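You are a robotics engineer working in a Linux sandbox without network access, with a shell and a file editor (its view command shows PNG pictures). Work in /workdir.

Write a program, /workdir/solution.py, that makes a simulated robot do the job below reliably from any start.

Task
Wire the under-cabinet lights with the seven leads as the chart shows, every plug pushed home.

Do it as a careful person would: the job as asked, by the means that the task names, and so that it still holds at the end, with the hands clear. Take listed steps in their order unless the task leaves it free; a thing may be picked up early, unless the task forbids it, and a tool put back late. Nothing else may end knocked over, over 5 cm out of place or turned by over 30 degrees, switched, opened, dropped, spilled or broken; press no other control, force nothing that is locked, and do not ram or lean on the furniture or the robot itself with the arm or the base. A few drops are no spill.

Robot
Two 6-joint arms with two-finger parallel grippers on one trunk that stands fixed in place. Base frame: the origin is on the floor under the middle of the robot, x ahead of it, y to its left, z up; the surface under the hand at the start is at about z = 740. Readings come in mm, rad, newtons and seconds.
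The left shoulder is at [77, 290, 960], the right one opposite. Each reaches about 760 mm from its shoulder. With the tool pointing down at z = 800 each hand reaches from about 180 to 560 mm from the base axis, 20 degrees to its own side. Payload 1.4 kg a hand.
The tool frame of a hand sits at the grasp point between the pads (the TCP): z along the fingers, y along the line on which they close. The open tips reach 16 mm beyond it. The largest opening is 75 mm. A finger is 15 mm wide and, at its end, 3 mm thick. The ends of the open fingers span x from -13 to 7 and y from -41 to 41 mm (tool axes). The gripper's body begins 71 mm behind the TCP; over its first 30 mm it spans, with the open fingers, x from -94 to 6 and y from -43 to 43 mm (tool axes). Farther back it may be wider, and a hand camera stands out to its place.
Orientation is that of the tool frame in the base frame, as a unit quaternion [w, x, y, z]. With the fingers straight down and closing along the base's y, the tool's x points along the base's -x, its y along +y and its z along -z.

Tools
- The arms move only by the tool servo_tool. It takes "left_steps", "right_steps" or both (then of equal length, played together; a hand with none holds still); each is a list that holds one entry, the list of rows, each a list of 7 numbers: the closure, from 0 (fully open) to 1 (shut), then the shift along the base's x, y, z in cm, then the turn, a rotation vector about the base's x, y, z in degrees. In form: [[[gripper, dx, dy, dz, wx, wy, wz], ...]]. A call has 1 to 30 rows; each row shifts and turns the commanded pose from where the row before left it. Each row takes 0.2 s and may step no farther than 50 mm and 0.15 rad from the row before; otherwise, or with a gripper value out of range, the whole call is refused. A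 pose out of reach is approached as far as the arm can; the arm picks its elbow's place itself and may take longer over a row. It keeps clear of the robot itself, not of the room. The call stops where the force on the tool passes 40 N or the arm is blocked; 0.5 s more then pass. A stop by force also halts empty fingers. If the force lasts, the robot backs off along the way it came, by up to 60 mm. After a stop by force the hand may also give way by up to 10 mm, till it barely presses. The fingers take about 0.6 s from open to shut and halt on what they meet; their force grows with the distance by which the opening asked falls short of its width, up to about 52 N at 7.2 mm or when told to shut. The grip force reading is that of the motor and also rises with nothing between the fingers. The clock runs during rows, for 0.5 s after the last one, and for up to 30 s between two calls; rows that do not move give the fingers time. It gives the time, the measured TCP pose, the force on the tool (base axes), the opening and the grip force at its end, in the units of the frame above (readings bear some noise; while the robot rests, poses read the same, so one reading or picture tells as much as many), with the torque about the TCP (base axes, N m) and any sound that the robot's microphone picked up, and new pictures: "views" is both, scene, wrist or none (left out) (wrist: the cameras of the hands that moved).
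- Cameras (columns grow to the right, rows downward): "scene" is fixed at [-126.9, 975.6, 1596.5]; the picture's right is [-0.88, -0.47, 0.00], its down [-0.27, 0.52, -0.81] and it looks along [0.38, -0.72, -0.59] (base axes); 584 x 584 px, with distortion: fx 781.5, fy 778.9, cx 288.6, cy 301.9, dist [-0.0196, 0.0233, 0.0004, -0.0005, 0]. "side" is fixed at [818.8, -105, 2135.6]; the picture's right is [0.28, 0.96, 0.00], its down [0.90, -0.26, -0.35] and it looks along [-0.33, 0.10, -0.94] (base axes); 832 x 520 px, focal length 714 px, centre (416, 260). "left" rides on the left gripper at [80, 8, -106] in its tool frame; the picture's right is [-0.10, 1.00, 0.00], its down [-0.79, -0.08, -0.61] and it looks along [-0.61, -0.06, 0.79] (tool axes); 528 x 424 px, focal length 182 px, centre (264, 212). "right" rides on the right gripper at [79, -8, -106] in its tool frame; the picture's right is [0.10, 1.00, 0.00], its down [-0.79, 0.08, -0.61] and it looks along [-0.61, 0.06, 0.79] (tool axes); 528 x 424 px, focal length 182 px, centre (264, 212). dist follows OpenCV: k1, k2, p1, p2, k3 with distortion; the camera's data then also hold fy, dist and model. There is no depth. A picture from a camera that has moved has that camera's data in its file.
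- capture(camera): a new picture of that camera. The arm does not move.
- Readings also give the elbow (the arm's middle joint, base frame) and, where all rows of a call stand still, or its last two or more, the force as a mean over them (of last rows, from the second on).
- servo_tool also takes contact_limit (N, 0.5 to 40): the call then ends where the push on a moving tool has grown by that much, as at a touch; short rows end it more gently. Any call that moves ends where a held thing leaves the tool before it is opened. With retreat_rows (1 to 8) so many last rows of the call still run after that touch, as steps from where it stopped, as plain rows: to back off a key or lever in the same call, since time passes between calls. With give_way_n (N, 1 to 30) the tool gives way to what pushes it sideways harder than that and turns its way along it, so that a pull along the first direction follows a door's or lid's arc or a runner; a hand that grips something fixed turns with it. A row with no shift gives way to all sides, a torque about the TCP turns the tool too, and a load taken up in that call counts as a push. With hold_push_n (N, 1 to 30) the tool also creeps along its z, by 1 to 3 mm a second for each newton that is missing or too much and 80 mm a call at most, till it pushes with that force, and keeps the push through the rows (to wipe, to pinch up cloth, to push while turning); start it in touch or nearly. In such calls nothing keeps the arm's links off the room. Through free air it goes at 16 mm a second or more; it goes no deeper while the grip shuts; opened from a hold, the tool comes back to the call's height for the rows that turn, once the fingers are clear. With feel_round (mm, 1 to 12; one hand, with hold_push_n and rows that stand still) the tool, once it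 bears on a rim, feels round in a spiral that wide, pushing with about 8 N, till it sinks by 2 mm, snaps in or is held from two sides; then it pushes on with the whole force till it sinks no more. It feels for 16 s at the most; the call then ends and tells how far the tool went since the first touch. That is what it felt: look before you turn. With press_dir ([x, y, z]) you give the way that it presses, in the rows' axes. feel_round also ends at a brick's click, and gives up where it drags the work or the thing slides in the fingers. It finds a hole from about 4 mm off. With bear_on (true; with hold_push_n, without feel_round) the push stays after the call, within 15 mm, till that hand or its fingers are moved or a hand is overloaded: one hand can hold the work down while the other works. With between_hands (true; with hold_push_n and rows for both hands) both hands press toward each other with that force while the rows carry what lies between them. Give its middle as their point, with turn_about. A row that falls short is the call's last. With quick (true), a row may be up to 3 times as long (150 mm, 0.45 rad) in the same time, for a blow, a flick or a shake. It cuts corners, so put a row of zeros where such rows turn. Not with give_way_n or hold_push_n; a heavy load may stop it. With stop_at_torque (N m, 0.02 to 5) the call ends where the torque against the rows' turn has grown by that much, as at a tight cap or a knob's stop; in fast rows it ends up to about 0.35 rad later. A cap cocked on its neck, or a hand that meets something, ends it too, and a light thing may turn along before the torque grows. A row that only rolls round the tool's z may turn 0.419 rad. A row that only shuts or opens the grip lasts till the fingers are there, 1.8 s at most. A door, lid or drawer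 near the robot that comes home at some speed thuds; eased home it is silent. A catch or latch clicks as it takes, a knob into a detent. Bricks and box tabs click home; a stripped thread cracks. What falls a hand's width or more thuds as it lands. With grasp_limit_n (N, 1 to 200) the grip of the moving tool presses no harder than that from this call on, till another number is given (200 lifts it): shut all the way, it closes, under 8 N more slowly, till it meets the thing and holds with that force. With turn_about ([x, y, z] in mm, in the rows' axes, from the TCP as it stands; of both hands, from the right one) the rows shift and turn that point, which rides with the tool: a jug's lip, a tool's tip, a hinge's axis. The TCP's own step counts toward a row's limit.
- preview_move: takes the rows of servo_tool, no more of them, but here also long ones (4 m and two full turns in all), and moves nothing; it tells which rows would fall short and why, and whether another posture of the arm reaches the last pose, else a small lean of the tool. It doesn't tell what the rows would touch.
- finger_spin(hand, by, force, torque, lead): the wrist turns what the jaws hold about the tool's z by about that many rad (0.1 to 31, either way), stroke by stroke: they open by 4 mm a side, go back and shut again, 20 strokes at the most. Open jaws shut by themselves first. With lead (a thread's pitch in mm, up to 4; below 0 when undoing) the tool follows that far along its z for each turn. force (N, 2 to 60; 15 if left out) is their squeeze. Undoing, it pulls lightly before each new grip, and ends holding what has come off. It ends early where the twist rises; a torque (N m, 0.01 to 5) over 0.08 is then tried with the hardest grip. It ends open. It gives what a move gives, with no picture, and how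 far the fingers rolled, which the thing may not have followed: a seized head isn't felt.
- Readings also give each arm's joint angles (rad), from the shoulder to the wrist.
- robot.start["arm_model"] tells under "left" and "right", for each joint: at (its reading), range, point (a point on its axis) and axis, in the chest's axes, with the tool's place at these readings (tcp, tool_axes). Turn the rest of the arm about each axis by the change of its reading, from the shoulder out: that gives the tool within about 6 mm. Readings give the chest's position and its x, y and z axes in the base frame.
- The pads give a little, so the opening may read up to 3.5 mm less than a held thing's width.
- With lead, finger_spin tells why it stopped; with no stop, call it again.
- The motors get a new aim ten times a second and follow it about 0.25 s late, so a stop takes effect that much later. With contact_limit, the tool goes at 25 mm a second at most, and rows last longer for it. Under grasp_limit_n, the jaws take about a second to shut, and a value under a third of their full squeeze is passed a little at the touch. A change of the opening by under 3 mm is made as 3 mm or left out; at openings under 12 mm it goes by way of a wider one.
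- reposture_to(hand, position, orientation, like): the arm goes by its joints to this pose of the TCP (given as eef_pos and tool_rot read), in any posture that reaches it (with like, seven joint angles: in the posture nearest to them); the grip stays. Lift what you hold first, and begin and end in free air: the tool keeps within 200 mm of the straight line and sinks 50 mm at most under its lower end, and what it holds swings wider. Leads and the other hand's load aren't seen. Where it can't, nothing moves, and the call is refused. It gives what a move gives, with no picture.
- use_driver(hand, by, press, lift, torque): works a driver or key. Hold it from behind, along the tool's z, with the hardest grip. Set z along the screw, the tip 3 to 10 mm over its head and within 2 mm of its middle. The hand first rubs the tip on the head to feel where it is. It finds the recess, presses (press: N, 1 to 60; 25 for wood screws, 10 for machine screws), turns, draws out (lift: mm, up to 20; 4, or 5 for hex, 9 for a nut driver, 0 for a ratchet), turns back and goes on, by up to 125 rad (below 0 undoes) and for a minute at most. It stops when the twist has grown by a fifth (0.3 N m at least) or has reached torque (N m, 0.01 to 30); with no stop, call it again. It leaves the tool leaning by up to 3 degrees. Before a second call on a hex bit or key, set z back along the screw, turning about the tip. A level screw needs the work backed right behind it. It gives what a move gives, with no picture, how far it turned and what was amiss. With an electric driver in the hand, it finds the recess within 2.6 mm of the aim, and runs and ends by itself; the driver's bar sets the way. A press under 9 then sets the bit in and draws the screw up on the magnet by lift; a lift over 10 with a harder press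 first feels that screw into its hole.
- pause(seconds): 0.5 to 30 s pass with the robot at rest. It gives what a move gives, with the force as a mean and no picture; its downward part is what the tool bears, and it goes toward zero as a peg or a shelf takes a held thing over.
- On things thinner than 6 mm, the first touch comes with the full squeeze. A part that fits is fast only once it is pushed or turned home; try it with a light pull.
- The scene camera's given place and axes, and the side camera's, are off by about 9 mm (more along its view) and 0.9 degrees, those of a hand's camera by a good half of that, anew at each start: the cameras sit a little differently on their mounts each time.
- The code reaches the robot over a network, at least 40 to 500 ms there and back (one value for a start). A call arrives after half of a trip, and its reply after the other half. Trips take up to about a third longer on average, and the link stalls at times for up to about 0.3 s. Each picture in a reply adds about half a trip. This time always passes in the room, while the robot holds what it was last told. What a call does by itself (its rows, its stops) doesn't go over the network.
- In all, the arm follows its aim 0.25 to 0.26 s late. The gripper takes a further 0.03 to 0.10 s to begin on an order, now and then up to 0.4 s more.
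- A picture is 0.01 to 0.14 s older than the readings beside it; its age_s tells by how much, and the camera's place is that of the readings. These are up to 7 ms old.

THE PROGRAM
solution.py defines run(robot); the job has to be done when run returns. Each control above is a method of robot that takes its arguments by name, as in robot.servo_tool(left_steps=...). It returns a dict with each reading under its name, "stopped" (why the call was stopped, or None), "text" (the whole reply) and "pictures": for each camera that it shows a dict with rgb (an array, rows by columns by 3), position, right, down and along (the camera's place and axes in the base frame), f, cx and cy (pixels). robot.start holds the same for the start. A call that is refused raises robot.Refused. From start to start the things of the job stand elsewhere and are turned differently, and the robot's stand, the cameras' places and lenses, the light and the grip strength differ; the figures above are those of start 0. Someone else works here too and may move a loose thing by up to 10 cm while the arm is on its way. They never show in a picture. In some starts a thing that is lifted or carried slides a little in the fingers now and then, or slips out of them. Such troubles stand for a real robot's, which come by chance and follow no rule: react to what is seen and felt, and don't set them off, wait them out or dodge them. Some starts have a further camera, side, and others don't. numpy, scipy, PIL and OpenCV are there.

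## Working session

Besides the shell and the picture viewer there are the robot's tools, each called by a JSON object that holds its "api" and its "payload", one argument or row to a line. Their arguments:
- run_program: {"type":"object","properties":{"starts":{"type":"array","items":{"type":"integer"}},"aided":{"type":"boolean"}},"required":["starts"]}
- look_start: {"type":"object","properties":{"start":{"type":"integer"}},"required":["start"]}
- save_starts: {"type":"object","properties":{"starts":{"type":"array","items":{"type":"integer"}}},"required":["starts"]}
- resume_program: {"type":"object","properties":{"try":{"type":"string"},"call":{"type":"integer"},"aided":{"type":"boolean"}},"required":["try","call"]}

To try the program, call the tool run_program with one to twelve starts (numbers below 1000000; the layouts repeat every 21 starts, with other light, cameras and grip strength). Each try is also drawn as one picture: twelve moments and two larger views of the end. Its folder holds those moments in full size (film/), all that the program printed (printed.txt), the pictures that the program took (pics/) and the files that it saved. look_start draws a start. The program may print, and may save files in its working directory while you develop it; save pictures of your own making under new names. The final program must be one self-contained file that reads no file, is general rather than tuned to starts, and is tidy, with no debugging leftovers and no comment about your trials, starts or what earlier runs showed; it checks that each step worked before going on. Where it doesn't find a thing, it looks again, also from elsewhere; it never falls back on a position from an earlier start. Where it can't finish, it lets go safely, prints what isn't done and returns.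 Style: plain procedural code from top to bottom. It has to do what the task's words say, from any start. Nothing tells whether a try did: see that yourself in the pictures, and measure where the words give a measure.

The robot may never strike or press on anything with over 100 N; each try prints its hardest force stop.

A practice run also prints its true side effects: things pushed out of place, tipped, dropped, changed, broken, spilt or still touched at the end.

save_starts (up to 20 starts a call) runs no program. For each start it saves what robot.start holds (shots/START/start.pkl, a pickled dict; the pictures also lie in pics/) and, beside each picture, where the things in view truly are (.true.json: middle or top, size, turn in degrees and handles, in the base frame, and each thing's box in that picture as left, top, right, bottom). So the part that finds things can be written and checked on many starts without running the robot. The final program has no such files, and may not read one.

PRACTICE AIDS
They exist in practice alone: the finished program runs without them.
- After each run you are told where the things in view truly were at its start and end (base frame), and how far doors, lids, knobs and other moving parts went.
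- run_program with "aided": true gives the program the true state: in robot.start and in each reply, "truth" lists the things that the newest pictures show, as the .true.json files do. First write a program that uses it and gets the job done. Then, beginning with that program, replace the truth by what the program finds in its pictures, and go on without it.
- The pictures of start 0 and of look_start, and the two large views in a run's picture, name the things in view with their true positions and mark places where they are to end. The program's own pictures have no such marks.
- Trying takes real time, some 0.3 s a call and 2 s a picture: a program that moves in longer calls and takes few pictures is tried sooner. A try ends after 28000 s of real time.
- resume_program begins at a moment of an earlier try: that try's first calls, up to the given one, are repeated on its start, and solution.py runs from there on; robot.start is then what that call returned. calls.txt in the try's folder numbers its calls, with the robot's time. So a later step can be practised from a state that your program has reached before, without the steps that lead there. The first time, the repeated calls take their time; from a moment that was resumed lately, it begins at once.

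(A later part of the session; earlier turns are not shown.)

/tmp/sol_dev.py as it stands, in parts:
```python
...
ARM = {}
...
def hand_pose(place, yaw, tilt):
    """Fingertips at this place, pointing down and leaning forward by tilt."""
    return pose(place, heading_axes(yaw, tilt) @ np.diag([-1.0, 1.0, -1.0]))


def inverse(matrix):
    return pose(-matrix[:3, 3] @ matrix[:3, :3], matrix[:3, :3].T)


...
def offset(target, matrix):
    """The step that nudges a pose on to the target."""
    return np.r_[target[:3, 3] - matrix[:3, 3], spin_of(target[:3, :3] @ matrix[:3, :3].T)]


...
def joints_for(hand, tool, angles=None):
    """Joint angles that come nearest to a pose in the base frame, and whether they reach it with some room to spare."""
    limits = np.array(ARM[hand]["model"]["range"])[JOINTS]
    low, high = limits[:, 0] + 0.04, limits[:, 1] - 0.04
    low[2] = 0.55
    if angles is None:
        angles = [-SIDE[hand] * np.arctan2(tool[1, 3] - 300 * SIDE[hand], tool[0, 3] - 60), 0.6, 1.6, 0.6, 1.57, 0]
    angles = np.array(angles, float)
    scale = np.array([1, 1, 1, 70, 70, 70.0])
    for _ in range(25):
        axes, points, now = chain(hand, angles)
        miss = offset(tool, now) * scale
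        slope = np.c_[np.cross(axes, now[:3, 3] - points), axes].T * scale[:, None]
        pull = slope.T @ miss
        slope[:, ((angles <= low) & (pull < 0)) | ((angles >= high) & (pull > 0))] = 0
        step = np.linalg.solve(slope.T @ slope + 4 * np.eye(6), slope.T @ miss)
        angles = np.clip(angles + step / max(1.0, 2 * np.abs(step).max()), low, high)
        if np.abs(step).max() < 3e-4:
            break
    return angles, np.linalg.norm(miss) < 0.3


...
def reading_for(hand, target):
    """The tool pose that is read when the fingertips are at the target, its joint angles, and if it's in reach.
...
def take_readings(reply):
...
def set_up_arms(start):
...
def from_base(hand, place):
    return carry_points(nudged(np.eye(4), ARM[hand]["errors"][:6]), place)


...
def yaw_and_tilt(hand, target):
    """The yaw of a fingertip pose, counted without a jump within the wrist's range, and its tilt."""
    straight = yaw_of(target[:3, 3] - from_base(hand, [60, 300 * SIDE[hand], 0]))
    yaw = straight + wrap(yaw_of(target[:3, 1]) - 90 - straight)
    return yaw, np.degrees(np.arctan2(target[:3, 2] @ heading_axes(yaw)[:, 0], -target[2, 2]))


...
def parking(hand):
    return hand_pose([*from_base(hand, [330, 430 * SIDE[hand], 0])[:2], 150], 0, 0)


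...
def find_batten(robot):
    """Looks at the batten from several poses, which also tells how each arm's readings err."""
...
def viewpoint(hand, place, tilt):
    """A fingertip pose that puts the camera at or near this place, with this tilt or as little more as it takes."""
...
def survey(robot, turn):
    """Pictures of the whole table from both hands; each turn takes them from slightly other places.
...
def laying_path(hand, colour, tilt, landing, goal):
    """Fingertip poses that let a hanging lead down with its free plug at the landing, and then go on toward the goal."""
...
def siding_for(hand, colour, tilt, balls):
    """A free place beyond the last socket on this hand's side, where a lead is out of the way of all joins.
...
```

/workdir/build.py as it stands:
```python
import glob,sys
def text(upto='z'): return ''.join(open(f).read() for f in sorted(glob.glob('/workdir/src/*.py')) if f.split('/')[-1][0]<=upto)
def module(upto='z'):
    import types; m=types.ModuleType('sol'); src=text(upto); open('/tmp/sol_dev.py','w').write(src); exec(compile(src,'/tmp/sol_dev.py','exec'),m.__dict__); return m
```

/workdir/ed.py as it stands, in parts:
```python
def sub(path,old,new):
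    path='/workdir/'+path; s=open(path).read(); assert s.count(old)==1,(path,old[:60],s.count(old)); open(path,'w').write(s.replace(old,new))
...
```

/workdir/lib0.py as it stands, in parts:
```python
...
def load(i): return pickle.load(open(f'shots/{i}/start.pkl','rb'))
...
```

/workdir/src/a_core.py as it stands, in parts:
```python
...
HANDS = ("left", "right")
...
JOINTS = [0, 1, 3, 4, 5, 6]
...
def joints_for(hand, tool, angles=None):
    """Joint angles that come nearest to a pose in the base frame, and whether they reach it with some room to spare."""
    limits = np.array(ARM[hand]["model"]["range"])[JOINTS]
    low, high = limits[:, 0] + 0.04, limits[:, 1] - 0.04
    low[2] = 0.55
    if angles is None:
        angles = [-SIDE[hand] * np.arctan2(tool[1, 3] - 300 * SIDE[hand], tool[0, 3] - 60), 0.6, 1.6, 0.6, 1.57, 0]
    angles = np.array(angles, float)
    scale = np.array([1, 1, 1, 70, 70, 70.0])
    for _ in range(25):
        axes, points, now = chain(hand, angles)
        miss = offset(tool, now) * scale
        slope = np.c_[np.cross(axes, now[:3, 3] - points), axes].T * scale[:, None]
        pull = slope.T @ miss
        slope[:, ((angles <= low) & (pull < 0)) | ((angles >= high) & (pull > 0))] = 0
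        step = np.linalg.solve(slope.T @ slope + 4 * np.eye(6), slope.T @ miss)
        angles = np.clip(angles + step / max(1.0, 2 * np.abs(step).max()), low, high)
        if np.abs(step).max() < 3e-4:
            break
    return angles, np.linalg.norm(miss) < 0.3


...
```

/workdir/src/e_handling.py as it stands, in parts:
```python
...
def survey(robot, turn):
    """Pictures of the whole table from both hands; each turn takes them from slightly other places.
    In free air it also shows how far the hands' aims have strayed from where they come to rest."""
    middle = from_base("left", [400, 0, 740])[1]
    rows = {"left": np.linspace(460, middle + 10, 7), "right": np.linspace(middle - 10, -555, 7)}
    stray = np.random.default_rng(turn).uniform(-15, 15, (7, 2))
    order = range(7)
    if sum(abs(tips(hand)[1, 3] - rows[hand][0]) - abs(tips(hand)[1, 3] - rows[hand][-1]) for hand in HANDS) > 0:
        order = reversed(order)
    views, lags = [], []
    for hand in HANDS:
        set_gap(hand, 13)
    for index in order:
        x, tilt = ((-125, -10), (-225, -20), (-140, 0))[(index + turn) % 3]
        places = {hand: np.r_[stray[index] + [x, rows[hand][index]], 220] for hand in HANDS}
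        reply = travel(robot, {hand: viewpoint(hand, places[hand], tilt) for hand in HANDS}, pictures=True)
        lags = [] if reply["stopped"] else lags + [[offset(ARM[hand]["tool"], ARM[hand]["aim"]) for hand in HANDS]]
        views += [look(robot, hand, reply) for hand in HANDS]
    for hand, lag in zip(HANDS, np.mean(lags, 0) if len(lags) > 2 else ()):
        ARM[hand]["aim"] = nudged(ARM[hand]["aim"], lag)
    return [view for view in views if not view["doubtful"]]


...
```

```bash
cd /workdir && cat solution.py; cat runs/031*/printed.txt | head -50; cat runs/032*/printed.txt | head -60
```

```text
import sys; sys.path.insert(0,'/workdir')
from dev import *
def run(robot):
    a,tk,nd,leads=pickle.load(open('/workdir/runs/030_start34/state104.pkl','rb')); ARM.update(a); TAKEN.update(tk)
    h='right'; A=ARM[h]
    def lag(r): return f"{np.round(offset(A['aim'],A['tool'])[:3]).astype(int).tolist()}F{np.linalg.norm(r['right_contact_force']):.0f}"+'!'*bool(r.get('stopped'))
    near=hand_pose([-198,-500,110],0,-10)
    travel(robot,{h:near},pace=20)
    for x,z,tilt,pace in [(-58,110,0,40),(-58,110,0,15),(-58,110,15,40),(-58,110,30,40),(-90,110,0,40),(-90,110,-8,40),(-120,110,0,40),(-20,110,30,40),(10,130,40,40)]:
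        T=hand_pose([x,-449,z],0,tilt); tool,q,ok=reading_for(h,T)
        r=play(robot,{h:[tool]},pace=pace); out=[lag(r)]
        for k in range(3):
            r=robot.pause(seconds=.5); take_readings(r); out.append(lag(r))
            if r['stopped']: take_readings(robot.pause(seconds=1.5)); A['aim']=A['tool']; break
        r=move(robot,h,near,pace=pace); out.append('back '+lag(r)); take_readings(robot.pause(seconds=1.5)); A['aim']=nudged(A['aim'],offset(A['tool'],A['aim'])*(np.linalg.norm(offset(A['tool'],A['aim'])[:3])>8)); move(robot,h,near,pace=10)
        print(x,tilt,pace,ok,np.round(q[1:4],2),*out)
target [-197.98 -545.18   70.55] [-0.78  1.06  0.95  1.28  1.84 -0.8 ]
moved 289.6 lag [ 4.  1.  2.  0. -1. -0.] q [-0.78  1.06  0.96  1.28  1.84 -0.81] F [0. 0. 0.] 
  p 290.8 lag [ 4.  1.  2.  0. -1. -0.] q [-0.78  1.06  0.96  1.28  1.84 -0.81] F [-1.  2. -1.] 
  p 292.1 lag [ 4.  1.  2.  0. -1. -0.] q [-0.78  1.06  0.96  1.28  1.84 -0.81] F [-1. -0.  0.] 
target [ -58.32 -449.26   77.87] [-0.49  1.21  0.55  1.43  1.66 -0.53]
moved 294.2 lag [-48.  32.   5.   7.  12.  -0.] q [-0.49  1.3   0.37  1.29  1.68 -0.54] F [-4.  3. -1.] 
  p 297.1 lag [-33.  26.  40.   4.   6.  -4.] q [-0.49  1.41  0.29  1.36  1.68 -0.61] F [-28.  15.  18.] stopped (right hand): the force on the tool passed its limit at 50 N (the readings are from after the stop); the commanded pose is now the measured one
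  p 298.4 lag [-21.  21.  57.   3.   3.  -4.] q [-0.5   1.51  0.16  1.45  1.69 -0.61] F [-1.  1. -1.] 
  p 299.6 lag [-28.  25.  49.   4.   5.  -4.] q [-0.5   1.51  0.13  1.44  1.69 -0.61] F [-2.  0. -2.] 
  p 300.9 lag [-28.  25.  49.   4.   5.  -4.] q [-0.5   1.51  0.13  1.44  1.69 -0.61] F [-2.  1. -2.] 
  p 302.3 lag [-28.  25.  48.   4.   5.  -4.] q [-0.5   1.51  0.13  1.45  1.69 -0.61] F [-2.  1. -1.] 
  p 303.6 lag [-33.  28.  42.   4.   6.  -4.] q [-0.5   1.49  0.13  1.43  1.69 -0.61] F [-3.  1. -2.] 
  p 304.8 lag [-34.  28.  42.   4.   6.  -4.] q [-0.5   1.49  0.13  1.43  1.69 -0.61] F [-2.  2. -2.] 
  p 306.1 lag [-34.  28.  42.   4.   6.  -4.] q [-0.5   1.49  0.13  1.43  1.69 -0.61] F [-1.  1. -1.] 
  p 307.4 lag [-34.  28.  42.   5.   6.  -4.] q [-0.5   1.49  0.13  1.43  1.69 -0.61] F [-2.  1. -2.] 
-58 0 40 True [0.95 0.88 1.21] [4, -1, 2]F4 [6, -2, 1]F3 [5, -2, 1]F4 [5, -2, 1]F3 back [1, 0, 1]F2
-58 0 15 True [0.95 0.88 1.21] [2, 3, 0]F3 [2, 3, 0]F3 [2, 3, 0]F2 [2, 3, 0]F2 back [2, 1, 2]F3
-58 15 40 True [0.67 1.36 0.8 ] [2, 2, 1]F4 [3, 2, 1]F1 [3, 2, 1]F2 [3, 2, 1]F2 back [2, 0, 0]F3
-58 30 40 True [0.47 1.71 0.43] [4, 2, 3]F3 [4, 2, 3]F1 [4, 2, 3]F1 [4, 2, 3]F1 back [1, 0, 0]F3
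-90 0 40 True [0.8  1.15 1.09] [3, 3, 0]F1 [3, 3, 0]F2 [3, 3, 0]F1 [3, 3, 0]F1 back [1, 2, 4]F1
-90 -8 40 True [0.96 0.89 1.31] [4, 2, 5]F1 [4, 0, 6]F2 [4, 0, 6]F2 [4, 0, 6]F1 back [2, 2, 3]F3
-120 0 40 True [0.69 1.34 1.01] [4, 2, 2]F2 [4, 2, 2]F1 [4, 2, 2]F1 [4, 2, 2]F1 back [1, 0, -1]F3
-20 30 40 True [0.58 1.54 0.47] [4, 4, 3]F2 [3, 3, 3]F1 [3, 3, 3]F1 [3, 3, 3]F2 back [2, 4, -3]F3
10 40 40 True [0.54 1.59 0.3 ] [0, 5, 3]F3 [-1, 4, 3]F2 [-1, 4, 3]F2 [-1, 4, 3]F1 back [-1, 0, 0]F1
```

```bash
cd /workdir && cat sc.py && cat > t25.py <<'E'
from dev import *
import glob
for d in sorted(glob.glob('runs/030_*')+glob.glob('runs/029_start2[79]')+glob.glob('runs/029_start3[08]')+glob.glob('runs/023*')):
    f=sorted(glob.glob(d+'/state*.pkl'),key=lambda s:int(s.split('state')[-1][:-4]))[1]
    a=pickle.load(open(f,'rb'))[0]; ARM.update(a)
    print(d,'base',np.round(ARM['left']['errors'][:3]),'mid',round(from_base('left',[500,0,740])[1]))
    for h in HANDS:
        print('   ',h,' '.join(f"{SOCKETS[s]:.0f}:{(lambda r:('%.2f'%r[1][2] if r[2] else '--'))(reading_for(h,hand_pose([0,SOCKETS[s],SOCKET_Z-4],0,35)))}" for s in ['1 IN','2 OUT','driver DC','hub A','hub DC','hub SWITCH','hub B','touch switch','3 OUT','5 IN']))
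E
python t25.py; grep -h "start" -r shots/*/pics/000_scene.true.json | head -0; python - <<'E'
import json,glob
for s in range(20):
    for f in glob.glob(f'/workdir/shots/{s}/pics/*scene.true.json'):
        t=json.load(open(f)); t=t if isinstance(t,list) else t.get('things',t)
        print(s,[(x['name'],x.get('centre',x.get('top'))) for x in t if 'hub' in x['name'] or 'batten' in x['name']][:2])
E
```

```text
"""offline helpers for saved scenes"""
from trace_ import *
def load_scene(path):
    V,tk,earlier,A=pickle.load(open(path,'rb')); ARM.update(A); TAKEN.clear(); TAKEN.update(tk)
    for v in V:
        v['image']=cv2.imdecode(v['image'],1).astype(np.float32); v['clear']=clear_of_gripper(v['hand'],v['gap'])
    return V,earlier
def brief(scene):
    return ''.join(c[:3]+'? ' for c in COLOURS if not scene['complete'][c])+' | '.join(f"{l['colour'][:3]} {pl(l['plugs'][0])}-{pl(l['plugs'][1])} c{l['cost']:.0f} m{min(l['margin'],999):.0f}" for l in scene['leads'])
runs/023_start21 base [-488.  -55. -746.] mid -57
    left 375:1.93 238:2.04 152:1.97 60:1.79 20:1.67 -20:1.53 -60:1.35 -147:0.74 -271:-- -425:--
    right 375:-- 238:-- 152:-- 60:0.57 20:1.00 -20:1.26 -60:1.46 -147:1.78 -271:2.03 -425:2.05
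runs/023_start22 base [-563.   -7. -740.] mid -7
    left 375:1.64 238:1.66 152:1.54 60:1.28 20:1.10 -20:0.85 -60:-- -147:-- -271:-- -425:--
    right 375:-- 238:-- 152:-- 60:-- 20:0.81 -20:1.08 -60:1.27 -147:1.54 -271:1.71 -425:1.62
runs/023_start23 base [-541.   98. -744.] mid 99
    left 375:1.76 238:1.58 152:1.32 60:0.78 20:-- -20:-- -60:-- -147:-- -271:-- -425:--
    right 375:-- 238:-- 152:-- 60:1.09 20:1.27 -20:1.40 -60:1.50 -147:1.64 -271:1.64 -425:1.33
runs/023_start25 base [-501.   -3. -739.] mid -1
    left 375:1.89 238:1.91 152:1.79 60:1.55 20:1.40 -20:1.21 -60:0.95 -147:-- -271:-- -425:--
    right 375:-- 238:-- 152:-- 60:1.03 20:1.27 -20:1.46 -60:1.62 -147:1.86 -271:2.02 -425:1.92
runs/029_start27 base [-541.  -54. -743.] mid -55
    left 375:1.63 238:1.74 152:1.68 60:1.50 20:1.37 -20:1.21 -60:1.00 -147:-- -271:-- -425:--
    right 375:-- 238:-- 152:-- 60:-- 20:-- -20:0.83 -60:1.10 -147:1.46 -271:1.71 -425:1.72
runs/029_start29 base [-550.   90. -743.] mid 85
    left 375:1.76 238:1.60 152:1.35 60:0.86 20:-- -20:-- -60:-- -147:-- -271:-- -425:--
    right 375:-- 238:-- 152:-- 60:1.04 20:1.22 -20:1.35 -60:1.46 -147:1.59 -271:1.58 -425:1.25
runs/029_start30 base [-537.   47. -743.] mid 43
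    left 375:1.77 238:1.69 152:1.51 60:1.16 20:0.92 -20:-- -60:-- -147:-- -271:-- -425:--
    right 375:-- 238:-- 152:-- 60:0.80 20:1.06 -20:1.25 -60:1.38 -147:1.58 -271:1.66 -425:1.45
runs/029_start38 base [-555.  -53. -742.] mid -54
    left 375:1.59 238:1.71 152:1.65 60:1.46 20:1.34 -20:1.17 -60:0.95 -147:-- -271:-- -425:--
    right 375:-- 238:-- 152:-- 60:-- 20:-- -20:0.82 -60:1.09 -147:1.45 -271:1.71 -425:1.73
runs/030_start28 base [-485. -104. -744.] mid -105
    left 375:1.79 238:2.00 152:2.00 60:1.89 20:1.81 -20:1.70 -60:1.56 -147:1.15 -271:-- -425:--
    right 375:-- 238:-- 152:-- 60:-- 20:-- -20:0.83 -60:1.14 -147:1.56 -271:1.90 -425:2.02
runs/030_start31 base [-512.  -51. -743.] mid -53
    left 375:1.81 238:1.92 152:1.86 60:1.68 20:1.56 -20:1.42 -60:1.24 -147:-- -271:-- -425:--
    right 375:-- 238:-- 152:-- 60:-- 20:0.83 -20:1.14 -60:1.35 -147:1.68 -271:1.94 -425:1.96
runs/030_start33 base [-510.   -1. -742.] mid -5
    left 375:1.90 238:1.92 152:1.80 60:1.55 20:1.40 -20:1.21 -60:0.95 -147:-- -271:-- -425:--
    right 375:-- 238:-- 152:-- 60:0.97 20:1.23 -20:1.42 -60:1.58 -147:1.83 -271:1.99 -425:1.90
runs/030_start34 base [-495.   91. -743.] mid 86
    left 375:2.03 238:1.87 152:1.63 60:1.23 20:0.96 -20:-- -60:-- -147:-- -271:-- -425:--
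    right 375:-- 238:-- 152:1.12 60:1.58 20:1.72 -20:1.84 -60:1.93 -147:2.06 -271:2.05 -425:1.76
runs/030_start35 base [-499.  -61. -743.] mid -61
    left 375:1.84 238:1.96 152:1.90 60:1.72 20:1.61 -20:1.46 -60:1.29 -147:0.60 -271:-- -425:--
    right 375:-- 238:-- 152:-- 60:-- 20:0.80 -20:1.11 -60:1.32 -147:1.65 -271:1.90 -425:1.91
runs/030_start36 base [-543.    3. -743.] mid 5
    left 375:1.72 238:1.73 152:1.60 60:1.33 20:1.16 -20:0.92 -60:-- -147:-- -271:-- -425:--
    right 375:-- 238:-- 152:-- 60:-- 20:0.85 -20:1.11 -60:1.30 -147:1.56 -271:1.73 -425:1.64
runs/030_start37 base [-543.  -51. -742.] mid -51
    left 375:1.64 238:1.75 152:1.69 60:1.51 20:1.38 -20:1.22 -60:1.01 -147:-- -271:-- -425:--
    right 375:-- 238:-- 152:-- 60:-- 20:-- -20:0.70 -60:1.01 -147:1.39 -271:1.65 -425:1.66
runs/030_start46 base [-499.   -3. -740.] mid -2
    left 375:1.90 238:1.92 152:1.80 60:1.55 20:1.40 -20:1.21 -60:0.96 -147:-- -271:-- -425:--
    right 375:-- 238:-- 152:-- 60:1.03 20:1.28 -20:1.47 -60:1.62 -147:1.86 -271:2.02 -425:1.92
0 []
1 []
2 []
3 []
4 []
5 []
6 []
7 []
8 []
9 []
10 []
11 []
12 []
13 []
14 []
15 []
16 []
17 []
18 []
19 []
```

```bash
cd /workdir && grep -l "lagging" runs/030_*/log.txt; grep -B12 -A8 "^\[438 1122s\]" runs/030_start33/log.txt | cut -c1-200; grep -c "poor view" runs/030_*/log.txt runs/029*/log.txt; cat fn.sh
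```

```text
runs/030_start28/log.txt
runs/030_start34/log.txt
runs/030_start28/log.txt:0
runs/030_start31/log.txt:0
runs/030_start33/log.txt:0
runs/030_start34/log.txt:20
runs/030_start35/log.txt:0
runs/030_start36/log.txt:0
runs/030_start37/log.txt:0
runs/030_start46/log.txt:0
runs/029_start27/log.txt:0
runs/029_start28/log.txt:0
runs/029_start29/log.txt:28
runs/029_start30/log.txt:16
runs/029_start31/log.txt:3
runs/029_start38/log.txt:0
runs/029_start43/log.txt:2
runs/029_start46/log.txt:3
f () 
{ 
    awk -v a=$2 -v b=$3 '{n=substr($1,2)+0; if(n>=a&&n<=b)print}' runs/$1/log.txt | sed -e 's/; the commanded pose is now the measured one//' -e 's/(the readings.*measured one//' -e 's/ [0-9]*s\]/]/' -e 's/stopped in row/r/' -e 's/ gap 13.[0-9]//' | cut -c1-${4:-130}
}
```

```bash
cd /workdir && . ./fn.sh; f 030_start28 425 445 170; echo; f 030_start34 150 162 170; echo; f 030_start34 176 200 170;  grep "poor view\|lagging" runs/029_start29/log.txt | head -30 | cut -c1-120
```

```text
[430] SCENE 15  bla (-104,93,6 31d s0.85 t0.44)-hub DC c20 m999
[430] JOB black (-104,93,6 31d s0.85 t0.44) -> driver DC b1.4
[431]     fit share 0.68 moved [3.7, 2.2, 0.0, -0.0, 0.1, -0.7] [-100.3, 95.6, 6.3] ypr [30.5, 0.4, 2.1] 
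[436]     settled 6.2 [6.1, -0.1, 1.3]
[437]     closed left [-101.5, 92.3, 2.9] ypr [-149.5, -36.2, -179.7]
[437]   take left {'tilt': 35.0, 'flip': 0.0, 'shift': -7.0, 'height': 3.0, 'gap': 27.0, 'room': -0.7, 'worth': -1.5} [-4.2, 0.0, -1.1] ang 35.7
[438]   lagging [[-32.4, 29.6, -4.0]]
[438]   BAD HOLD
[438]   plug_in driver DC FAILED
[438]   lay [-85.0, 153.4, 7.0] ypr [0.0, -0.0, 0.0]
[439]   lagging [[-21.2, 30.5, -15.7]]

[150]     press 24.0 0.0 pin [4.2, 0.8, 1.1] ypr [0.2, -1.2, -0.1]
[151]     press -2 -4 pin [2.6, -1.3, 0.3] ypr [-0.2, -2.0, 0.1]
[152]     press 0 0 pin [4.3, 0.7, 0.6] ypr [0.1, -1.5, 0.0]
[156]     settled 1.5 [0.6, 0.4, 1.4]
[157]   REGRIP
[158]     press 25.0 0.0 pin [4.5, 0.2, 0.8] ypr [0.4, -1.3, -0.0]
[159]   ! r 11 (right hand): the arm was blocked
[160]     press 28.0 0.0 pin [5.2, 1.5, 0.8] ypr [0.9, -1.2, -1.0]
[161]     press 0.0 -14.0 pin [-6.7, 3.8, 5.4] ypr [0.2, 4.3, 0.9]

[183]   lagging [[-1.0, -0.9, -0.7], [-21.2, 6.8, -20.9]]
[183]   poor view right (6, 92)
[184]   lagging [[-17.8, 3.9, 15.8]]
[185]   poor view right (8, 89)
[185]     resynced [[0.1, 3.4, -1.5, 0.1, 0.0, 0.0], [8.0, 2.8, 8.7, 0.4, -2.7, -0.0]]
[185] SCENE 6  whi (-114,-218,7 36d s1.40 t0.55)-4 IN c14 m227
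[185] JOB white (-114,-218,7 36d s1.40 t0.55) -> 3 OUT b0.0
[186]   lagging [[-25.7, 4.0, 22.8], [-2.4, 4.2, -0.7]]
[186]     fit share 0.90 moved [-0.9, -1.6, -0.1, 0.6, -0.2, -1.4] [-114.7, -219.6, 7.0] ypr [34.3, 0.3, -0.7] truth [-90.8, -219.9, 7.0] (36.0, 90)
[188]   lagging [[-4.2, -2.1, 42.3]]
[188]   take right {'tilt': 35.0, 'flip': 0.0, 'shift': -5.0, 'height': 3.0, 'gap': 27.0, 'room': 4.0, 'worth': 4.0} gap 32.9 FAILED
[189]   lagging [[-4.2, 4.1, -5.0], [-4.6, -0.3, 35.1]]
[190]   lagging [[-3.6, 2.6, -3.6], [-4.6, 2.6, 38.9]]
[191]   lagging [[-1.9, 1.4, -5.0], [-2.9, 1.4, 38.2]]
[192]   lagging [[0.3, 0.1, -3.3], [-3.9, 2.8, 35.0]]
[193]   lagging [[0.4, 0.5, 0.4], [-3.0, -1.0, 38.8]]
[194]   lagging [[-2.5, 1.4, -1.9], [-1.8, -0.1, 39.4]]
[195]   lagging [[0.3, 5.0, -1.4], [-1.8, -0.8, 41.3]]
[195]     resynced [[1.6, -2.2, 2.8, -0.4, -0.1, 0.2], [3.2, -0.6, -38.1, 0.5, 0.7, 0.3]]
[195] SCENE 7  whi (-115,-217,7 39d s1.30 t0.60)-4 IN c18 m243
[195] JOB white (-115,-217,7 39d s1.30 t0.60) -> 3 OUT b1.7
[196]     fit share 0.82 moved [-0.4, -0.8, 0.2, -0.1, -0.1, 0.7] [-115.8, -218.2, 7.0] ypr [39.5, 0.6, 1.7] truth [-93.2, -219.9, 7.0] (39.0, 90)
[200]     settled 1.0 [0.7, -0.7, 0.3]
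[8 19s]   poor view right (33, 181)
[67 139s]   poor view right (30, 174)
[148 327s]   poor view right (20, 179)
[206 458s]   poor view right (13, 136)
[228 499s]   poor view right (22, 150)
[258 556s]   poor view right (22, 173)
[264 566s]   poor view right (11, 71)
[322 699s]   poor view right (12, 121)
[368 791s]   poor view right (7, 97)
[394 835s]   poor view right (10, 101)
[401 847s]   poor view right (19, 169)
[404 850s]   poor view right (30, 182)
[428 892s]   poor view right (17, 115)
[431 896s]   poor view right (11, 78)
[434 899s]   poor view right (31, 166)
[438 904s]   poor view right (8, 121)
[463 974s]   poor view right (18, 147)
[473 1001s]   poor view right (26, 165)
[477 1006s]   poor view right (17, 119)
[507 1086s]   poor view right (25, 169)
[510 1089s]   poor view right (13, 175)
[584 1223s]   lagging [[-23.0, 4.5, -9.6], [-11.2, 1.5, -0.8]]
[587 1230s]   poor view right (19, 110)
[594 1244s]   lagging [[-10.0, 4.2, -35.6]]
[595 1245s]   lagging [[-20.3, 8.8, -73.3]]
[597 1248s]   lagging [[-7.9, 1.6, -49.2]]
[598 1250s]   lagging [[-10.3, 12.5, -50.4]]
[601 1255s]   lagging [[-23.3, 3.0, -7.5], [-5.0, -7.4, 8.5]]
[602 1256s]   lagging [[-23.2, 5.2, -7.8], [-6.7, -6.5, 10.3]]
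[622 1304s]   poor view right (26, 158)
```

```bash
cd /workdir && cp -r src src_030 && cat > t26.py <<'E'
import sys; sys.path.insert(0,'/workdir')
import build,types,pickle,glob,numpy as np
np.set_printoptions(suppress=True,linewidth=200,precision=2)
def mod(lim):
    m=types.ModuleType('s'); exec(build.text().replace('low[2] = 0.55',f'low[2] = {lim}'),m.__dict__); return m
for d in ['runs/030_start34','runs/029_start29','runs/030_start28','runs/029_start38','runs/023_start22']:
    f=sorted(glob.glob(d+'/state*.pkl'),key=lambda s:int(s.split('state')[-1][:-4]))[1]
    print(d)
    for lim in (0.55,0.9,1.0):
        S=mod(lim); S.ARM.update(pickle.load(open(f,'rb'))[0])
        middle = S.from_base("left", [400, 0, 740])[1]
        rows = {"left": np.linspace(460, middle + 10, 7), "right": np.linspace(middle - 10, -555, 7)}
        out=[]
        for h,i in (('left',0),('left',3),('left',6),('right',0),('right',5),('right',6)):
            o=[]
            for x,tilt in ((-125, -10), (-225, -20), (-140, 0)):
                p=np.r_[x,rows[h][i],220]; T=S.viewpoint(h,p,tilt); c=(T@S.inverse(S.ARM[h]['tips']))[:3,3]
                o.append(f"{np.linalg.norm(c-p):.0f}/{S.yaw_and_tilt(h,T)[1]:.0f}")
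            out.append(h[0]+str(i)+' '+','.join(o))
        ok={h:[y for y in range(-600,600,20) if S.laying_path(h,'blue',35,(-115,y),(-85,y+60))] for h in S.HANDS}
        print(' ',lim,' | '.join(out),{h:(min(v),max(v)) for h,v in ok.items()},[S.siding_for(h,'black',t,np.zeros((0,4))) is not None for h in S.HANDS for t in (35,0)])
S=mod(0.3); S.ARM.update(pickle.load(open(f,'rb'))[0])
for x, y, z, yaw, tilt in [(380, 130, 900, 0, 10), (330, 300, 900, 0, -5), (400, 400, 860, 15, 25), (400, 200, 850, -20, 35),(330, 330, 930, -30, 0), (360, 160, 880, -10, 15), (380, 260, 860, 20, 20), (300, 200, 900, 0, 20),(330,430,890,0,0)]: print(S.joints_for('left',S.hand_pose([x,y,z],yaw,tilt))[0])
print(np.array(S.ARM['left']['model']['range'])[S.JOINTS])
E
python t26.py
```

```text
runs/030_start34
  0.55 l0 0/-10,0/-20,0/0 | l3 0/-10,0/-20,0/0 | l6 25/0,0/-20,0/10 | r0 0/10,0/-20,0/0 | r5 0/-10,0/-20,0/0 | r6 25/10,0/-20,25/0 {'left': (-80, 580), 'right': (-600, 260)} [True, True, True, True]
  0.9 l0 0/-10,0/-20,0/0 | l3 0/-10,0/-20,0/0 | l6 50/0,0/-20,25/10 | r0 25/10,0/-20,25/0 | r5 0/10,0/-20,0/0 | r6 50/10,0/-10,50/10 {'left': (-60, 580), 'right': (-600, 240)} [True, True, True, True]
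  1.0 l0 0/-10,0/-20,0/0 | l3 0/-10,0/-20,0/0 | l6 50/10,0/-20,50/0 | r0 25/10,0/-20,25/0 | r5 0/10,0/-20,0/0 | r6 75/0,0/0,50/10 {'left': (-40, 580), 'right': (-600, 220)} [True, True, True, True]
runs/029_start29
  0.55 l0 0/0,0/-20,0/0 | l3 0/0,0/-20,0/0 | l6 75/0,0/-10,50/10 | r0 75/10,0/0,75/0 | r5 50/10,0/-10,50/0 | r6 100/10,25/10,100/0 {'left': (-60, 580), 'right': (-600, 240)} [True, True, True, False]
  0.9 l0 0/10,0/-20,0/0 | l3 25/0,0/-20,0/10 | l6 100/0,0/10,75/10 | r0 100/10,25/0,100/0 | r5 75/10,0/0,75/0 | r6 125/10,50/10,125/0 {'left': (-40, 580), 'right': (-600, 200)} [True, True, True, False]
  1.0 l0 25/0,0/-20,0/10 | l3 25/10,0/-20,0/10 | l6 100/10,25/0,75/10 | r0 100/10,25/10,100/10 | r5 75/10,0/0,75/10 | r6 150/0,50/10,125/10 {'left': (-20, 580), 'right': (-600, 180)} [True, True, True, False]
runs/030_start28
  0.55 l0 0/0,0/-20,0/0 | l3 0/-10,0/-20,0/0 | l6 0/10,0/-20,0/10 | r0 25/0,0/-20,0/10 | r5 0/-10,0/-20,0/0 | r6 0/-10,0/-20,0/0 {'left': (-280, 580), 'right': (-600, 60)} [True, True, True, True]
  0.9 l0 25/0,0/-20,0/10 | l3 0/-10,0/-20,0/0 | l6 25/10,0/-20,25/0 | r0 50/0,0/-20,25/10 | r5 0/-10,0/-20,0/0 | r6 0/-10,0/-20,0/0 {'left': (-240, 580), 'right': (-600, 40)} [True, True, True, True]
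  1.0 l0 25/10,0/-20,0/10 | l3 0/-10,0/-20,0/0 | l6 50/0,0/-20,25/10 | r0 50/10,0/-20,50/0 | r5 0/-10,0/-20,0/0 | r6 0/0,0/-20,0/0 {'left': (-240, 580), 'right': (-600, 20)} [True, True, True, True]
runs/029_start38
  0.55 l0 25/10,0/-20,25/0 | l3 0/0,0/-20,0/0 | l6 75/0,0/0,50/10 | r0 50/10,0/-10,50/0 | r5 0/0,0/-20,0/0 | r6 0/10,0/-20,0/0 {'left': (-200, 580), 'right': (-600, 100)} [True, True, True, True]
  0.9 l0 50/10,0/-20,50/0 | l3 0/10,0/-20,0/10 | l6 100/0,0/10,75/10 | r0 75/10,0/0,75/0 | r5 0/10,0/-20,0/0 | r6 25/10,0/-20,25/0 {'left': (-180, 580), 'right': (-600, 60)} [True, True, True, True]
  1.0 l0 75/0,0/-20,50/10 | l3 25/10,0/-20,0/10 | l6 100/10,25/0,75/10 | r0 100/0,0/10,75/10 | r5 25/0,0/-20,0/10 | r6 50/0,0/-20,25/10 {'left': (-160, 580), 'right': (-600, 60)} [True, False, True, True]
runs/023_start22
  0.55 l0 0/10,0/-20,0/0 | l3 0/0,0/-20,0/0 | l6 75/10,0/0,50/10 | r0 75/0,0/0,50/10 | r5 0/10,0/-20,0/0 | r6 25/10,0/-20,25/10 {'left': (-160, 580), 'right': (-600, 140)} [True, True, True, True]
  0.9 l0 25/10,0/-20,25/0 | l3 0/10,0/-20,0/10 | l6 100/0,25/0,75/10 | r0 100/0,0/10,75/10 | r5 25/10,0/-20,0/10 | r6 50/10,0/-20,50/10 {'left': (-120, 580), 'right': (-600, 120)} [True, True, True, True]
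  1.0 l0 50/0,0/-20,25/10 | l3 25/10,0/-20,0/10 | l6 100/10,25/0,100/0 | r0 100/10,25/0,75/10 | r5 25/10,0/-20,25/10 | r6 75/0,0/-10,50/10 {'left': (-100, 580), 'right': (-600, 100)} [True, True, True, True]
[0.47 0.38 1.67 0.93 1.65 0.46]
[0.   0.29 1.84 1.11 1.57 0.  ]
[-0.29  0.2   2.12  0.39  1.56 -0.02]
[ 0.27  0.11  2.33  0.08  1.53 -0.06]
[-0.03  0.16  1.86  1.13  1.57 -0.55]
[0.44 0.22 1.97 0.7  1.64 0.25]
[0.15 0.17 2.13 0.53 1.73 0.47]
[ 0.42 -0.14  2.27  0.69  1.71  0.4 ]
[-0.39  0.31  1.83  1.    1.57 -0.39]
[[-2.58  3.02]
 [-1.54  2.06]
 [ 0.03  3.05]
 [-1.54  1.54]
 [ 0.03  3.11]
 [-2.06  2.06]]
```

```bash
cd /workdir && cat ed.py && PYTHONPATH=/workdir python - <<'E'
from ed import *
sub(A,'''    """Joint angles that come nearest to a pose in the base frame, and whether they reach it with some room to spare."""
    limits = np.array(ARM[hand]["model"]["range"])[JOINTS]
    low, high = limits[:, 0] + 0.04, limits[:, 1] - 0.04
    low[2] = 0.55
''','''    """Joint angles that come nearest to a pose in the base frame, and whether they reach it with some room to spare.
    The elbow stays well bent, since a stretched arm tends to swing."""
    limits = np.array(ARM[hand]["model"]["range"])[JOINTS]
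    low, high = limits[:, 0] + 0.04, limits[:, 1] - 0.04
    low[2], high[3] = 0.9, 1.35
''')
sub(E,'np.mean(lags, 0) if len(lags) > 2','np.median(lags, 0) if len(lags) > 2')
E
sed -i "s/m=types.ModuleType('s'); exec(build.text().replace('low\[2\] = 0.55',f'low\[2\] = {lim}')/m=types.ModuleType('s'); exec(build.text()/; s/for lim in (0.55,0.9,1.0)/for lim in (0.9,)/" t26.py; python t26.py | head -10
cat > solution.py <<'E'
import sys; sys.path.insert(0,'/workdir')
from dev import *
def run(robot):
    set_up_arms(robot.start); S.find_batten(robot)
    orig=S.travel; out=[]
    def tr(robot,targets,*a,**k):
        r=orig(robot,targets,*a,**k); l0={h:offset(ARM[h]['aim'],ARM[h]['tool'])[:3] for h in HANDS}
        r2=robot.pause(seconds=.5); t0={h:ARM[h]['tool'] for h in HANDS}; take_readings(r2)
        out.append(' '.join(f"{np.linalg.norm(l0[h]):.0f}/{np.linalg.norm(offset(t0[h],ARM[h]['tool'])[:3]):.1f}" for h in HANDS)+'!'*bool(r['stopped'] or r2['stopped']))
        take_readings(r); return r
    S.travel=tr; S.look=lambda *a:{'doubtful':True}
    for turn in range(6):
        S.survey(robot,turn); print(' | '.join(out)); out.clear()
        orig(robot,{h:parking(h) for h in HANDS})
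E
```

```text
def sub(path,old,new):
    path='/workdir/'+path; s=open(path).read(); assert s.count(old)==1,(path,old[:60],s.count(old)); open(path,'w').write(s.replace(old,new))
def between(path,first,last,new):
    path='/workdir/'+path; s=open(path).read(); a=s.index(first); b=len(s) if last is None else s.index(last,a); open(path,'w').write(s[:a]+new+s[b:])
A,B,C,D,E,F=('src/'+n for n in ('a_core.py','b_batten.py','c_motion.py','d_leads.py','e_handling.py','f_plan.py'))
runs/030_start34
  0.9 l0 0/-10,0/-20,0/0 | l3 0/-10,0/-20,0/0 | l6 50/0,0/-20,25/10 | r0 25/10,0/-20,25/0 | r5 0/10,0/-20,0/0 | r6 50/10,0/-10,50/10 {'left': (-60, 580), 'right': (-600, 240)} [True, True, True, True]
runs/029_start29
  0.9 l0 0/10,0/-20,0/0 | l3 25/0,0/-20,0/10 | l6 100/0,0/10,75/10 | r0 100/10,25/0,100/0 | r5 75/10,0/0,75/0 | r6 125/10,50/10,125/0 {'left': (-40, 580), 'right': (-600, 200)} [True, True, True, False]
runs/030_start28
  0.9 l0 25/0,0/-20,0/10 | l3 0/-10,0/-20,0/0 | l6 25/10,0/-20,25/0 | r0 50/0,0/-20,25/10 | r5 0/-10,0/-20,0/0 | r6 0/-10,0/-20,0/0 {'left': (-240, 580), 'right': (-600, 40)} [True, True, True, True]
runs/029_start38
  0.9 l0 50/10,0/-10,50/0 | l3 0/10,0/-20,0/10 | l6 100/0,0/10,75/10 | r0 75/10,0/0,75/0 | r5 0/10,0/-20,0/0 | r6 25/10,0/-20,25/0 {'left': (-180, 580), 'right': (-600, 60)} [True, True, True, True]
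runs/023_start22
  0.9 l0 25/10,0/-10,25/0 | l3 0/10,0/-20,0/10 | l6 100/0,25/0,75/10 | r0 100/0,0/10,75/10 | r5 25/10,0/-20,0/10 | r6 50/10,0/-10,50/10 {'left': (-120, 580), 'right': (-600, 120)} [True, True, True, True]
```

{"api": "run_program", "payload": {
  "starts": [34,29,30]
}}

```text
start 34: the program ran to its end; ended at 216 s after 95 calls; force stops 0; side effects: none; picture: runs/033_start34/film.png
truly, at the start (base frame, mm): white lead middle [297.0, 243.0, 743.0]; white plug middle [391.0, 289.0, 747.0], turned -80.0 degrees; white plug middle [400.0, 230.0, 747.0], turned -80.0 degrees; white lead middle [238.0, 79.0, 743.0]; white plug middle [336.0, 119.0, 747.0], turned -85.0 degrees; white plug middle [342.0, 59.0, 747.0], turned -85.0 degrees; blue lead middle [343.0, -19.0, 743.0]; blue plug middle [452.0, -7.0, 747.0], turned -100.0 degrees; blue plug middle [442.0, -67.0, 747.0], turned -100.0 degrees; white lead middle [347.0, -148.0, 743.0]; white plug middle [449.0, -123.0, 747.0], turned -93.0 degrees; white plug middle [446.0, -183.0, 747.0], turned -93.0 degrees; white lead middle [284.0, -259.0, 743.0]; white plug middle [377.0, -208.0, 747.0], turned -78.0 degrees; white plug middle [389.0, -267.0, 747.0], turned -78.0 degrees; black lead middle [366.0, -364.0, 743.0]
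truly, at the end (base frame, mm): white lead middle [297.0, 243.0, 743.0]; white plug middle [391.0, 289.0, 747.0], turned -80.0 degrees; white plug middle [400.0, 230.0, 747.0], turned -80.0 degrees; white lead middle [238.0, 79.0, 743.0]; white plug middle [336.0, 119.0, 747.0], turned -85.0 degrees; white plug middle [342.0, 59.0, 747.0], turned -85.0 degrees; blue lead middle [343.0, -19.0, 743.0]; blue plug middle [452.0, -7.0, 747.0], turned -100.0 degrees; blue plug middle [442.0, -67.0, 747.0], turned -100.0 degrees; white lead middle [347.0, -148.0, 743.0]; white plug middle [449.0, -123.0, 747.0], turned -93.0 degrees; white plug middle [446.0, -183.0, 747.0], turned -93.0 degrees; white lead middle [284.0, -259.0, 743.0]; white plug middle [377.0, -208.0, 747.0], turned -78.0 degrees; white plug middle [389.0, -267.0, 747.0], turned -78.0 degrees; black lead middle [366.0, -364.0, 743.0]
4/0.1 3/0.0 | 3/0.0 1/0.0 | 2/0.0 2/0.1 | 2/0.0 4/0.1 | 3/0.1 2/0.1 | 3/0.0 3/0.0 | 6/0.1 1/0.0
1/0.1 3/0.0 | 3/0.0 6/0.1 | 2/0.1 3/0.1 | 3/0.0 2/0.0 | 1/0.0 4/0.0 | 2/0.1 3/0.1 | 2/0.0 2/0.0
1/0.1 3/0.0 | 2/0.1 2/0.0 | 3/0.1 4/0.0 | 2/0.1 3/0.0 | 2/0.1 4/0.0 | 4/0.0 2/0.1 | 1/0.0 1/0.0
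2/0.0 1/0.1 | 3/0.0 3/0.0 | 3/0.1 5/0.1 | 1/0.1 2/0.0 | 5/0.0 2/0.0 | 3/0.1 5/0.1 | 9/0.0 3/0.1
1/0.1 3/0.0 | 1/0.1 1/0.1 | 3/0.0 4/0.1 | 2/0.1 3/0.0 | 2/0.1 1/0.1 | 2/0.0 7/0.1 | 5/0.1 2/0.1
3/0.1 2/0.1 | 3/0.1 3/0.1 | 5/0.0 3/0.0 | 3/0.0 3/0.0 | 2/0.1 2/0.1 | 5/0.0 1/0.0 | 1/0.1 2/0.0

start 29: the program ran to its end; ended at 206 s after 96 calls; force stops 0; side effects: none; picture: runs/033_start29/film.png
truly, at the start (base frame, mm): white lead middle [348.0, 241.0, 743.0]; white plug middle [451.0, 249.0, 747.0], turned -102.0 degrees; white plug middle [439.0, 190.0, 747.0], turned -102.0 degrees; white lead middle [285.0, -24.0, 743.0]; white plug middle [367.0, 43.0, 747.0], turned -67.0 degrees; white plug middle [390.0, -12.0, 747.0], turned -67.0 degrees; blue lead middle [368.0, 12.0, 745.0]; blue plug middle [473.0, -12.0, 747.0], turned -116.0 degrees; blue plug middle [446.0, -66.0, 747.0], turned -116.0 degrees; white lead middle [370.0, -125.0, 743.0]; white plug middle [474.0, -120.0, 747.0], turned -104.0 degrees; white plug middle [459.0, -178.0, 747.0], turned -104.0 degrees; white lead middle [321.0, -249.0, 743.0]; white plug middle [426.0, -232.0, 747.0], turned -98.0 degrees; white plug middle [417.0, -292.0, 747.0], turned -98.0 degrees; black lead middle [390.0, -437.0, 743.0]
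truly, at the end (base frame, mm): white lead middle [348.0, 241.0, 743.0]; white plug middle [451.0, 249.0, 747.0], turned -102.0 degrees; white plug middle [439.0, 190.0, 747.0], turned -102.0 degrees; white lead middle [285.0, -24.0, 743.0]; white plug middle [367.0, 43.0, 747.0], turned -67.0 degrees; white plug middle [390.0, -12.0, 747.0], turned -67.0 degrees; blue lead middle [368.0, 12.0, 745.0]; blue plug middle [473.0, -12.0, 747.0], turned -116.0 degrees; blue plug middle [446.0, -66.0, 747.0], turned -116.0 degrees; white lead middle [370.0, -125.0, 743.0]; white plug middle [474.0, -120.0, 747.0], turned -104.0 degrees; white plug middle [459.0, -178.0, 747.0], turned -104.0 degrees; white lead middle [321.0, -249.0, 743.0]; white plug middle [426.0, -232.0, 747.0], turned -98.0 degrees; white plug middle [417.0, -292.0, 747.0], turned -98.0 degrees; black lead middle [390.0, -437.0, 743.0]
3/0.0 2/0.1 | 3/0.1 2/0.1 | 3/0.0 2/0.1 | 3/0.0 2/0.1 | 3/0.1 1/0.1 | 2/0.0 2/0.0 | 5/0.1 2/0.1
2/0.1 3/0.1 | 1/0.1 4/0.1 | 3/0.0 6/0.0 | 2/0.1 6/0.0 | 2/0.1 2/0.0 | 3/0.1 1/0.1 | 2/0.0 3/0.1
1/0.0 4/0.1 | 2/0.0 2/0.0 | 4/0.1 3/0.0 | 2/0.0 3/0.0 | 4/0.1 2/0.0 | 1/0.1 1/0.1 | 4/0.0 3/0.0
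1/0.0 1/0.0 | 5/0.1 3/0.0 | 1/0.0 2/0.1 | 2/0.1 4/0.2 | 2/0.0 2/0.0 | 4/0.1 4/0.1 | 6/0.0 5/0.1
3/0.0 2/0.0 | 2/0.0 4/0.1 | 4/0.1 4/0.2 | 3/0.0 2/0.0 | 4/0.1 3/0.0 | 4/0.1 3/0.0 | 3/0.0 3/0.1
2/0.1 3/0.1 | 2/0.0 0/0.0 | 2/0.1 3/0.0 | 1/0.0 2/0.1 | 1/0.1 4/0.0 | 1/0.0 4/0.0 | 7/0.2 3/0.1

start 30: the program ran to its end; ended at 187 s after 95 calls; force stops 0; side effects: none; picture: runs/033_start30/film.png
truly, at the start (base frame, mm): white lead middle [357.0, 259.0, 743.0]; white plug middle [449.0, 308.0, 747.0], turned -79.0 degrees; white plug middle [460.0, 249.0, 747.0], turned -79.0 degrees; white lead middle [408.0, 102.0, 743.0]; white plug middle [495.0, 163.0, 747.0], turned -72.0 degrees; white plug middle [514.0, 106.0, 747.0], turned -71.0 degrees; blue lead middle [334.0, 32.0, 745.0]; blue plug middle [446.0, 30.0, 747.0], turned -106.0 degrees; blue plug middle [425.0, -28.0, 747.0], turned -108.0 degrees; white lead middle [399.0, -40.0, 743.0]; white plug middle [501.0, -15.0, 747.0], turned -93.0 degrees; white plug middle [497.0, -75.0, 747.0], turned -94.0 degrees; white lead middle [383.0, -302.0, 743.0]; white plug middle [458.0, -228.0, 747.0], turned -62.0 degrees; white plug middle [486.0, -281.0, 747.0], turned -62.0 degrees; black lead middle [296.0, -392.0, 744.0]
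truly, at the end (base frame, mm): white lead middle [357.0, 259.0, 743.0]; white plug middle [449.0, 308.0, 747.0], turned -79.0 degrees; white plug middle [460.0, 249.0, 747.0], turned -79.0 degrees; white lead middle [408.0, 102.0, 743.0]; white plug middle [495.0, 163.0, 747.0], turned -72.0 degrees; white plug middle [514.0, 106.0, 747.0], turned -71.0 degrees; blue lead middle [334.0, 32.0, 745.0]; blue plug middle [446.0, 30.0, 747.0], turned -106.0 degrees; blue plug middle [425.0, -28.0, 747.0], turned -108.0 degrees; white lead middle [399.0, -40.0, 743.0]; white plug middle [501.0, -15.0, 747.0], turned -93.0 degrees; white plug middle [497.0, -75.0, 747.0], turned -94.0 degrees; white lead middle [383.0, -302.0, 743.0]; white plug middle [458.0, -228.0, 747.0], turned -62.0 degrees; white plug middle [486.0, -281.0, 747.0], turned -62.0 degrees; black lead middle [296.0, -392.0, 744.0]
2/0.0 4/0.1 | 3/0.0 2/0.0 | 3/0.0 5/0.0 | 4/0.0 5/0.0 | 3/0.0 3/0.0 | 3/0.0 3/0.0 | 5/0.0 1/0.0
3/0.0 5/0.0 | 5/0.0 7/0.1 | 4/0.0 4/0.0 | 2/0.1 4/0.1 | 5/0.0 3/0.0 | 3/0.1 5/0.1 | 4/0.0 3/0.0
1/0.0 5/0.0 | 1/0.1 3/0.0 | 6/0.0 1/0.1 | 1/0.0 4/0.0 | 2/0.0 3/0.0 | 1/0.0 1/0.0 | 3/0.1 3/0.0
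2/0.1 2/0.1 | 4/0.1 3/0.0 | 1/0.2 2/0.3 | 1/0.0 5/0.1 | 2/0.0 3/0.1 | 1/0.0 4/0.1 | 1/0.0 3/0.0
1/0.0 3/0.0 | 1/0.0 1/0.1 | 2/0.0 4/0.0 | 4/0.0 5/0.0 | 1/0.0 3/0.0 | 5/0.0 4/0.0 | 2/0.0 4/0.0
3/0.1 3/0.1 | 1/0.1 4/0.0 | 2/0.0 3/0.0 | 1/0.1 3/0.0 | 4/0.1 5/0.0 | 2/0.0 2/0.0 | 2/0.1 6/0.1
```

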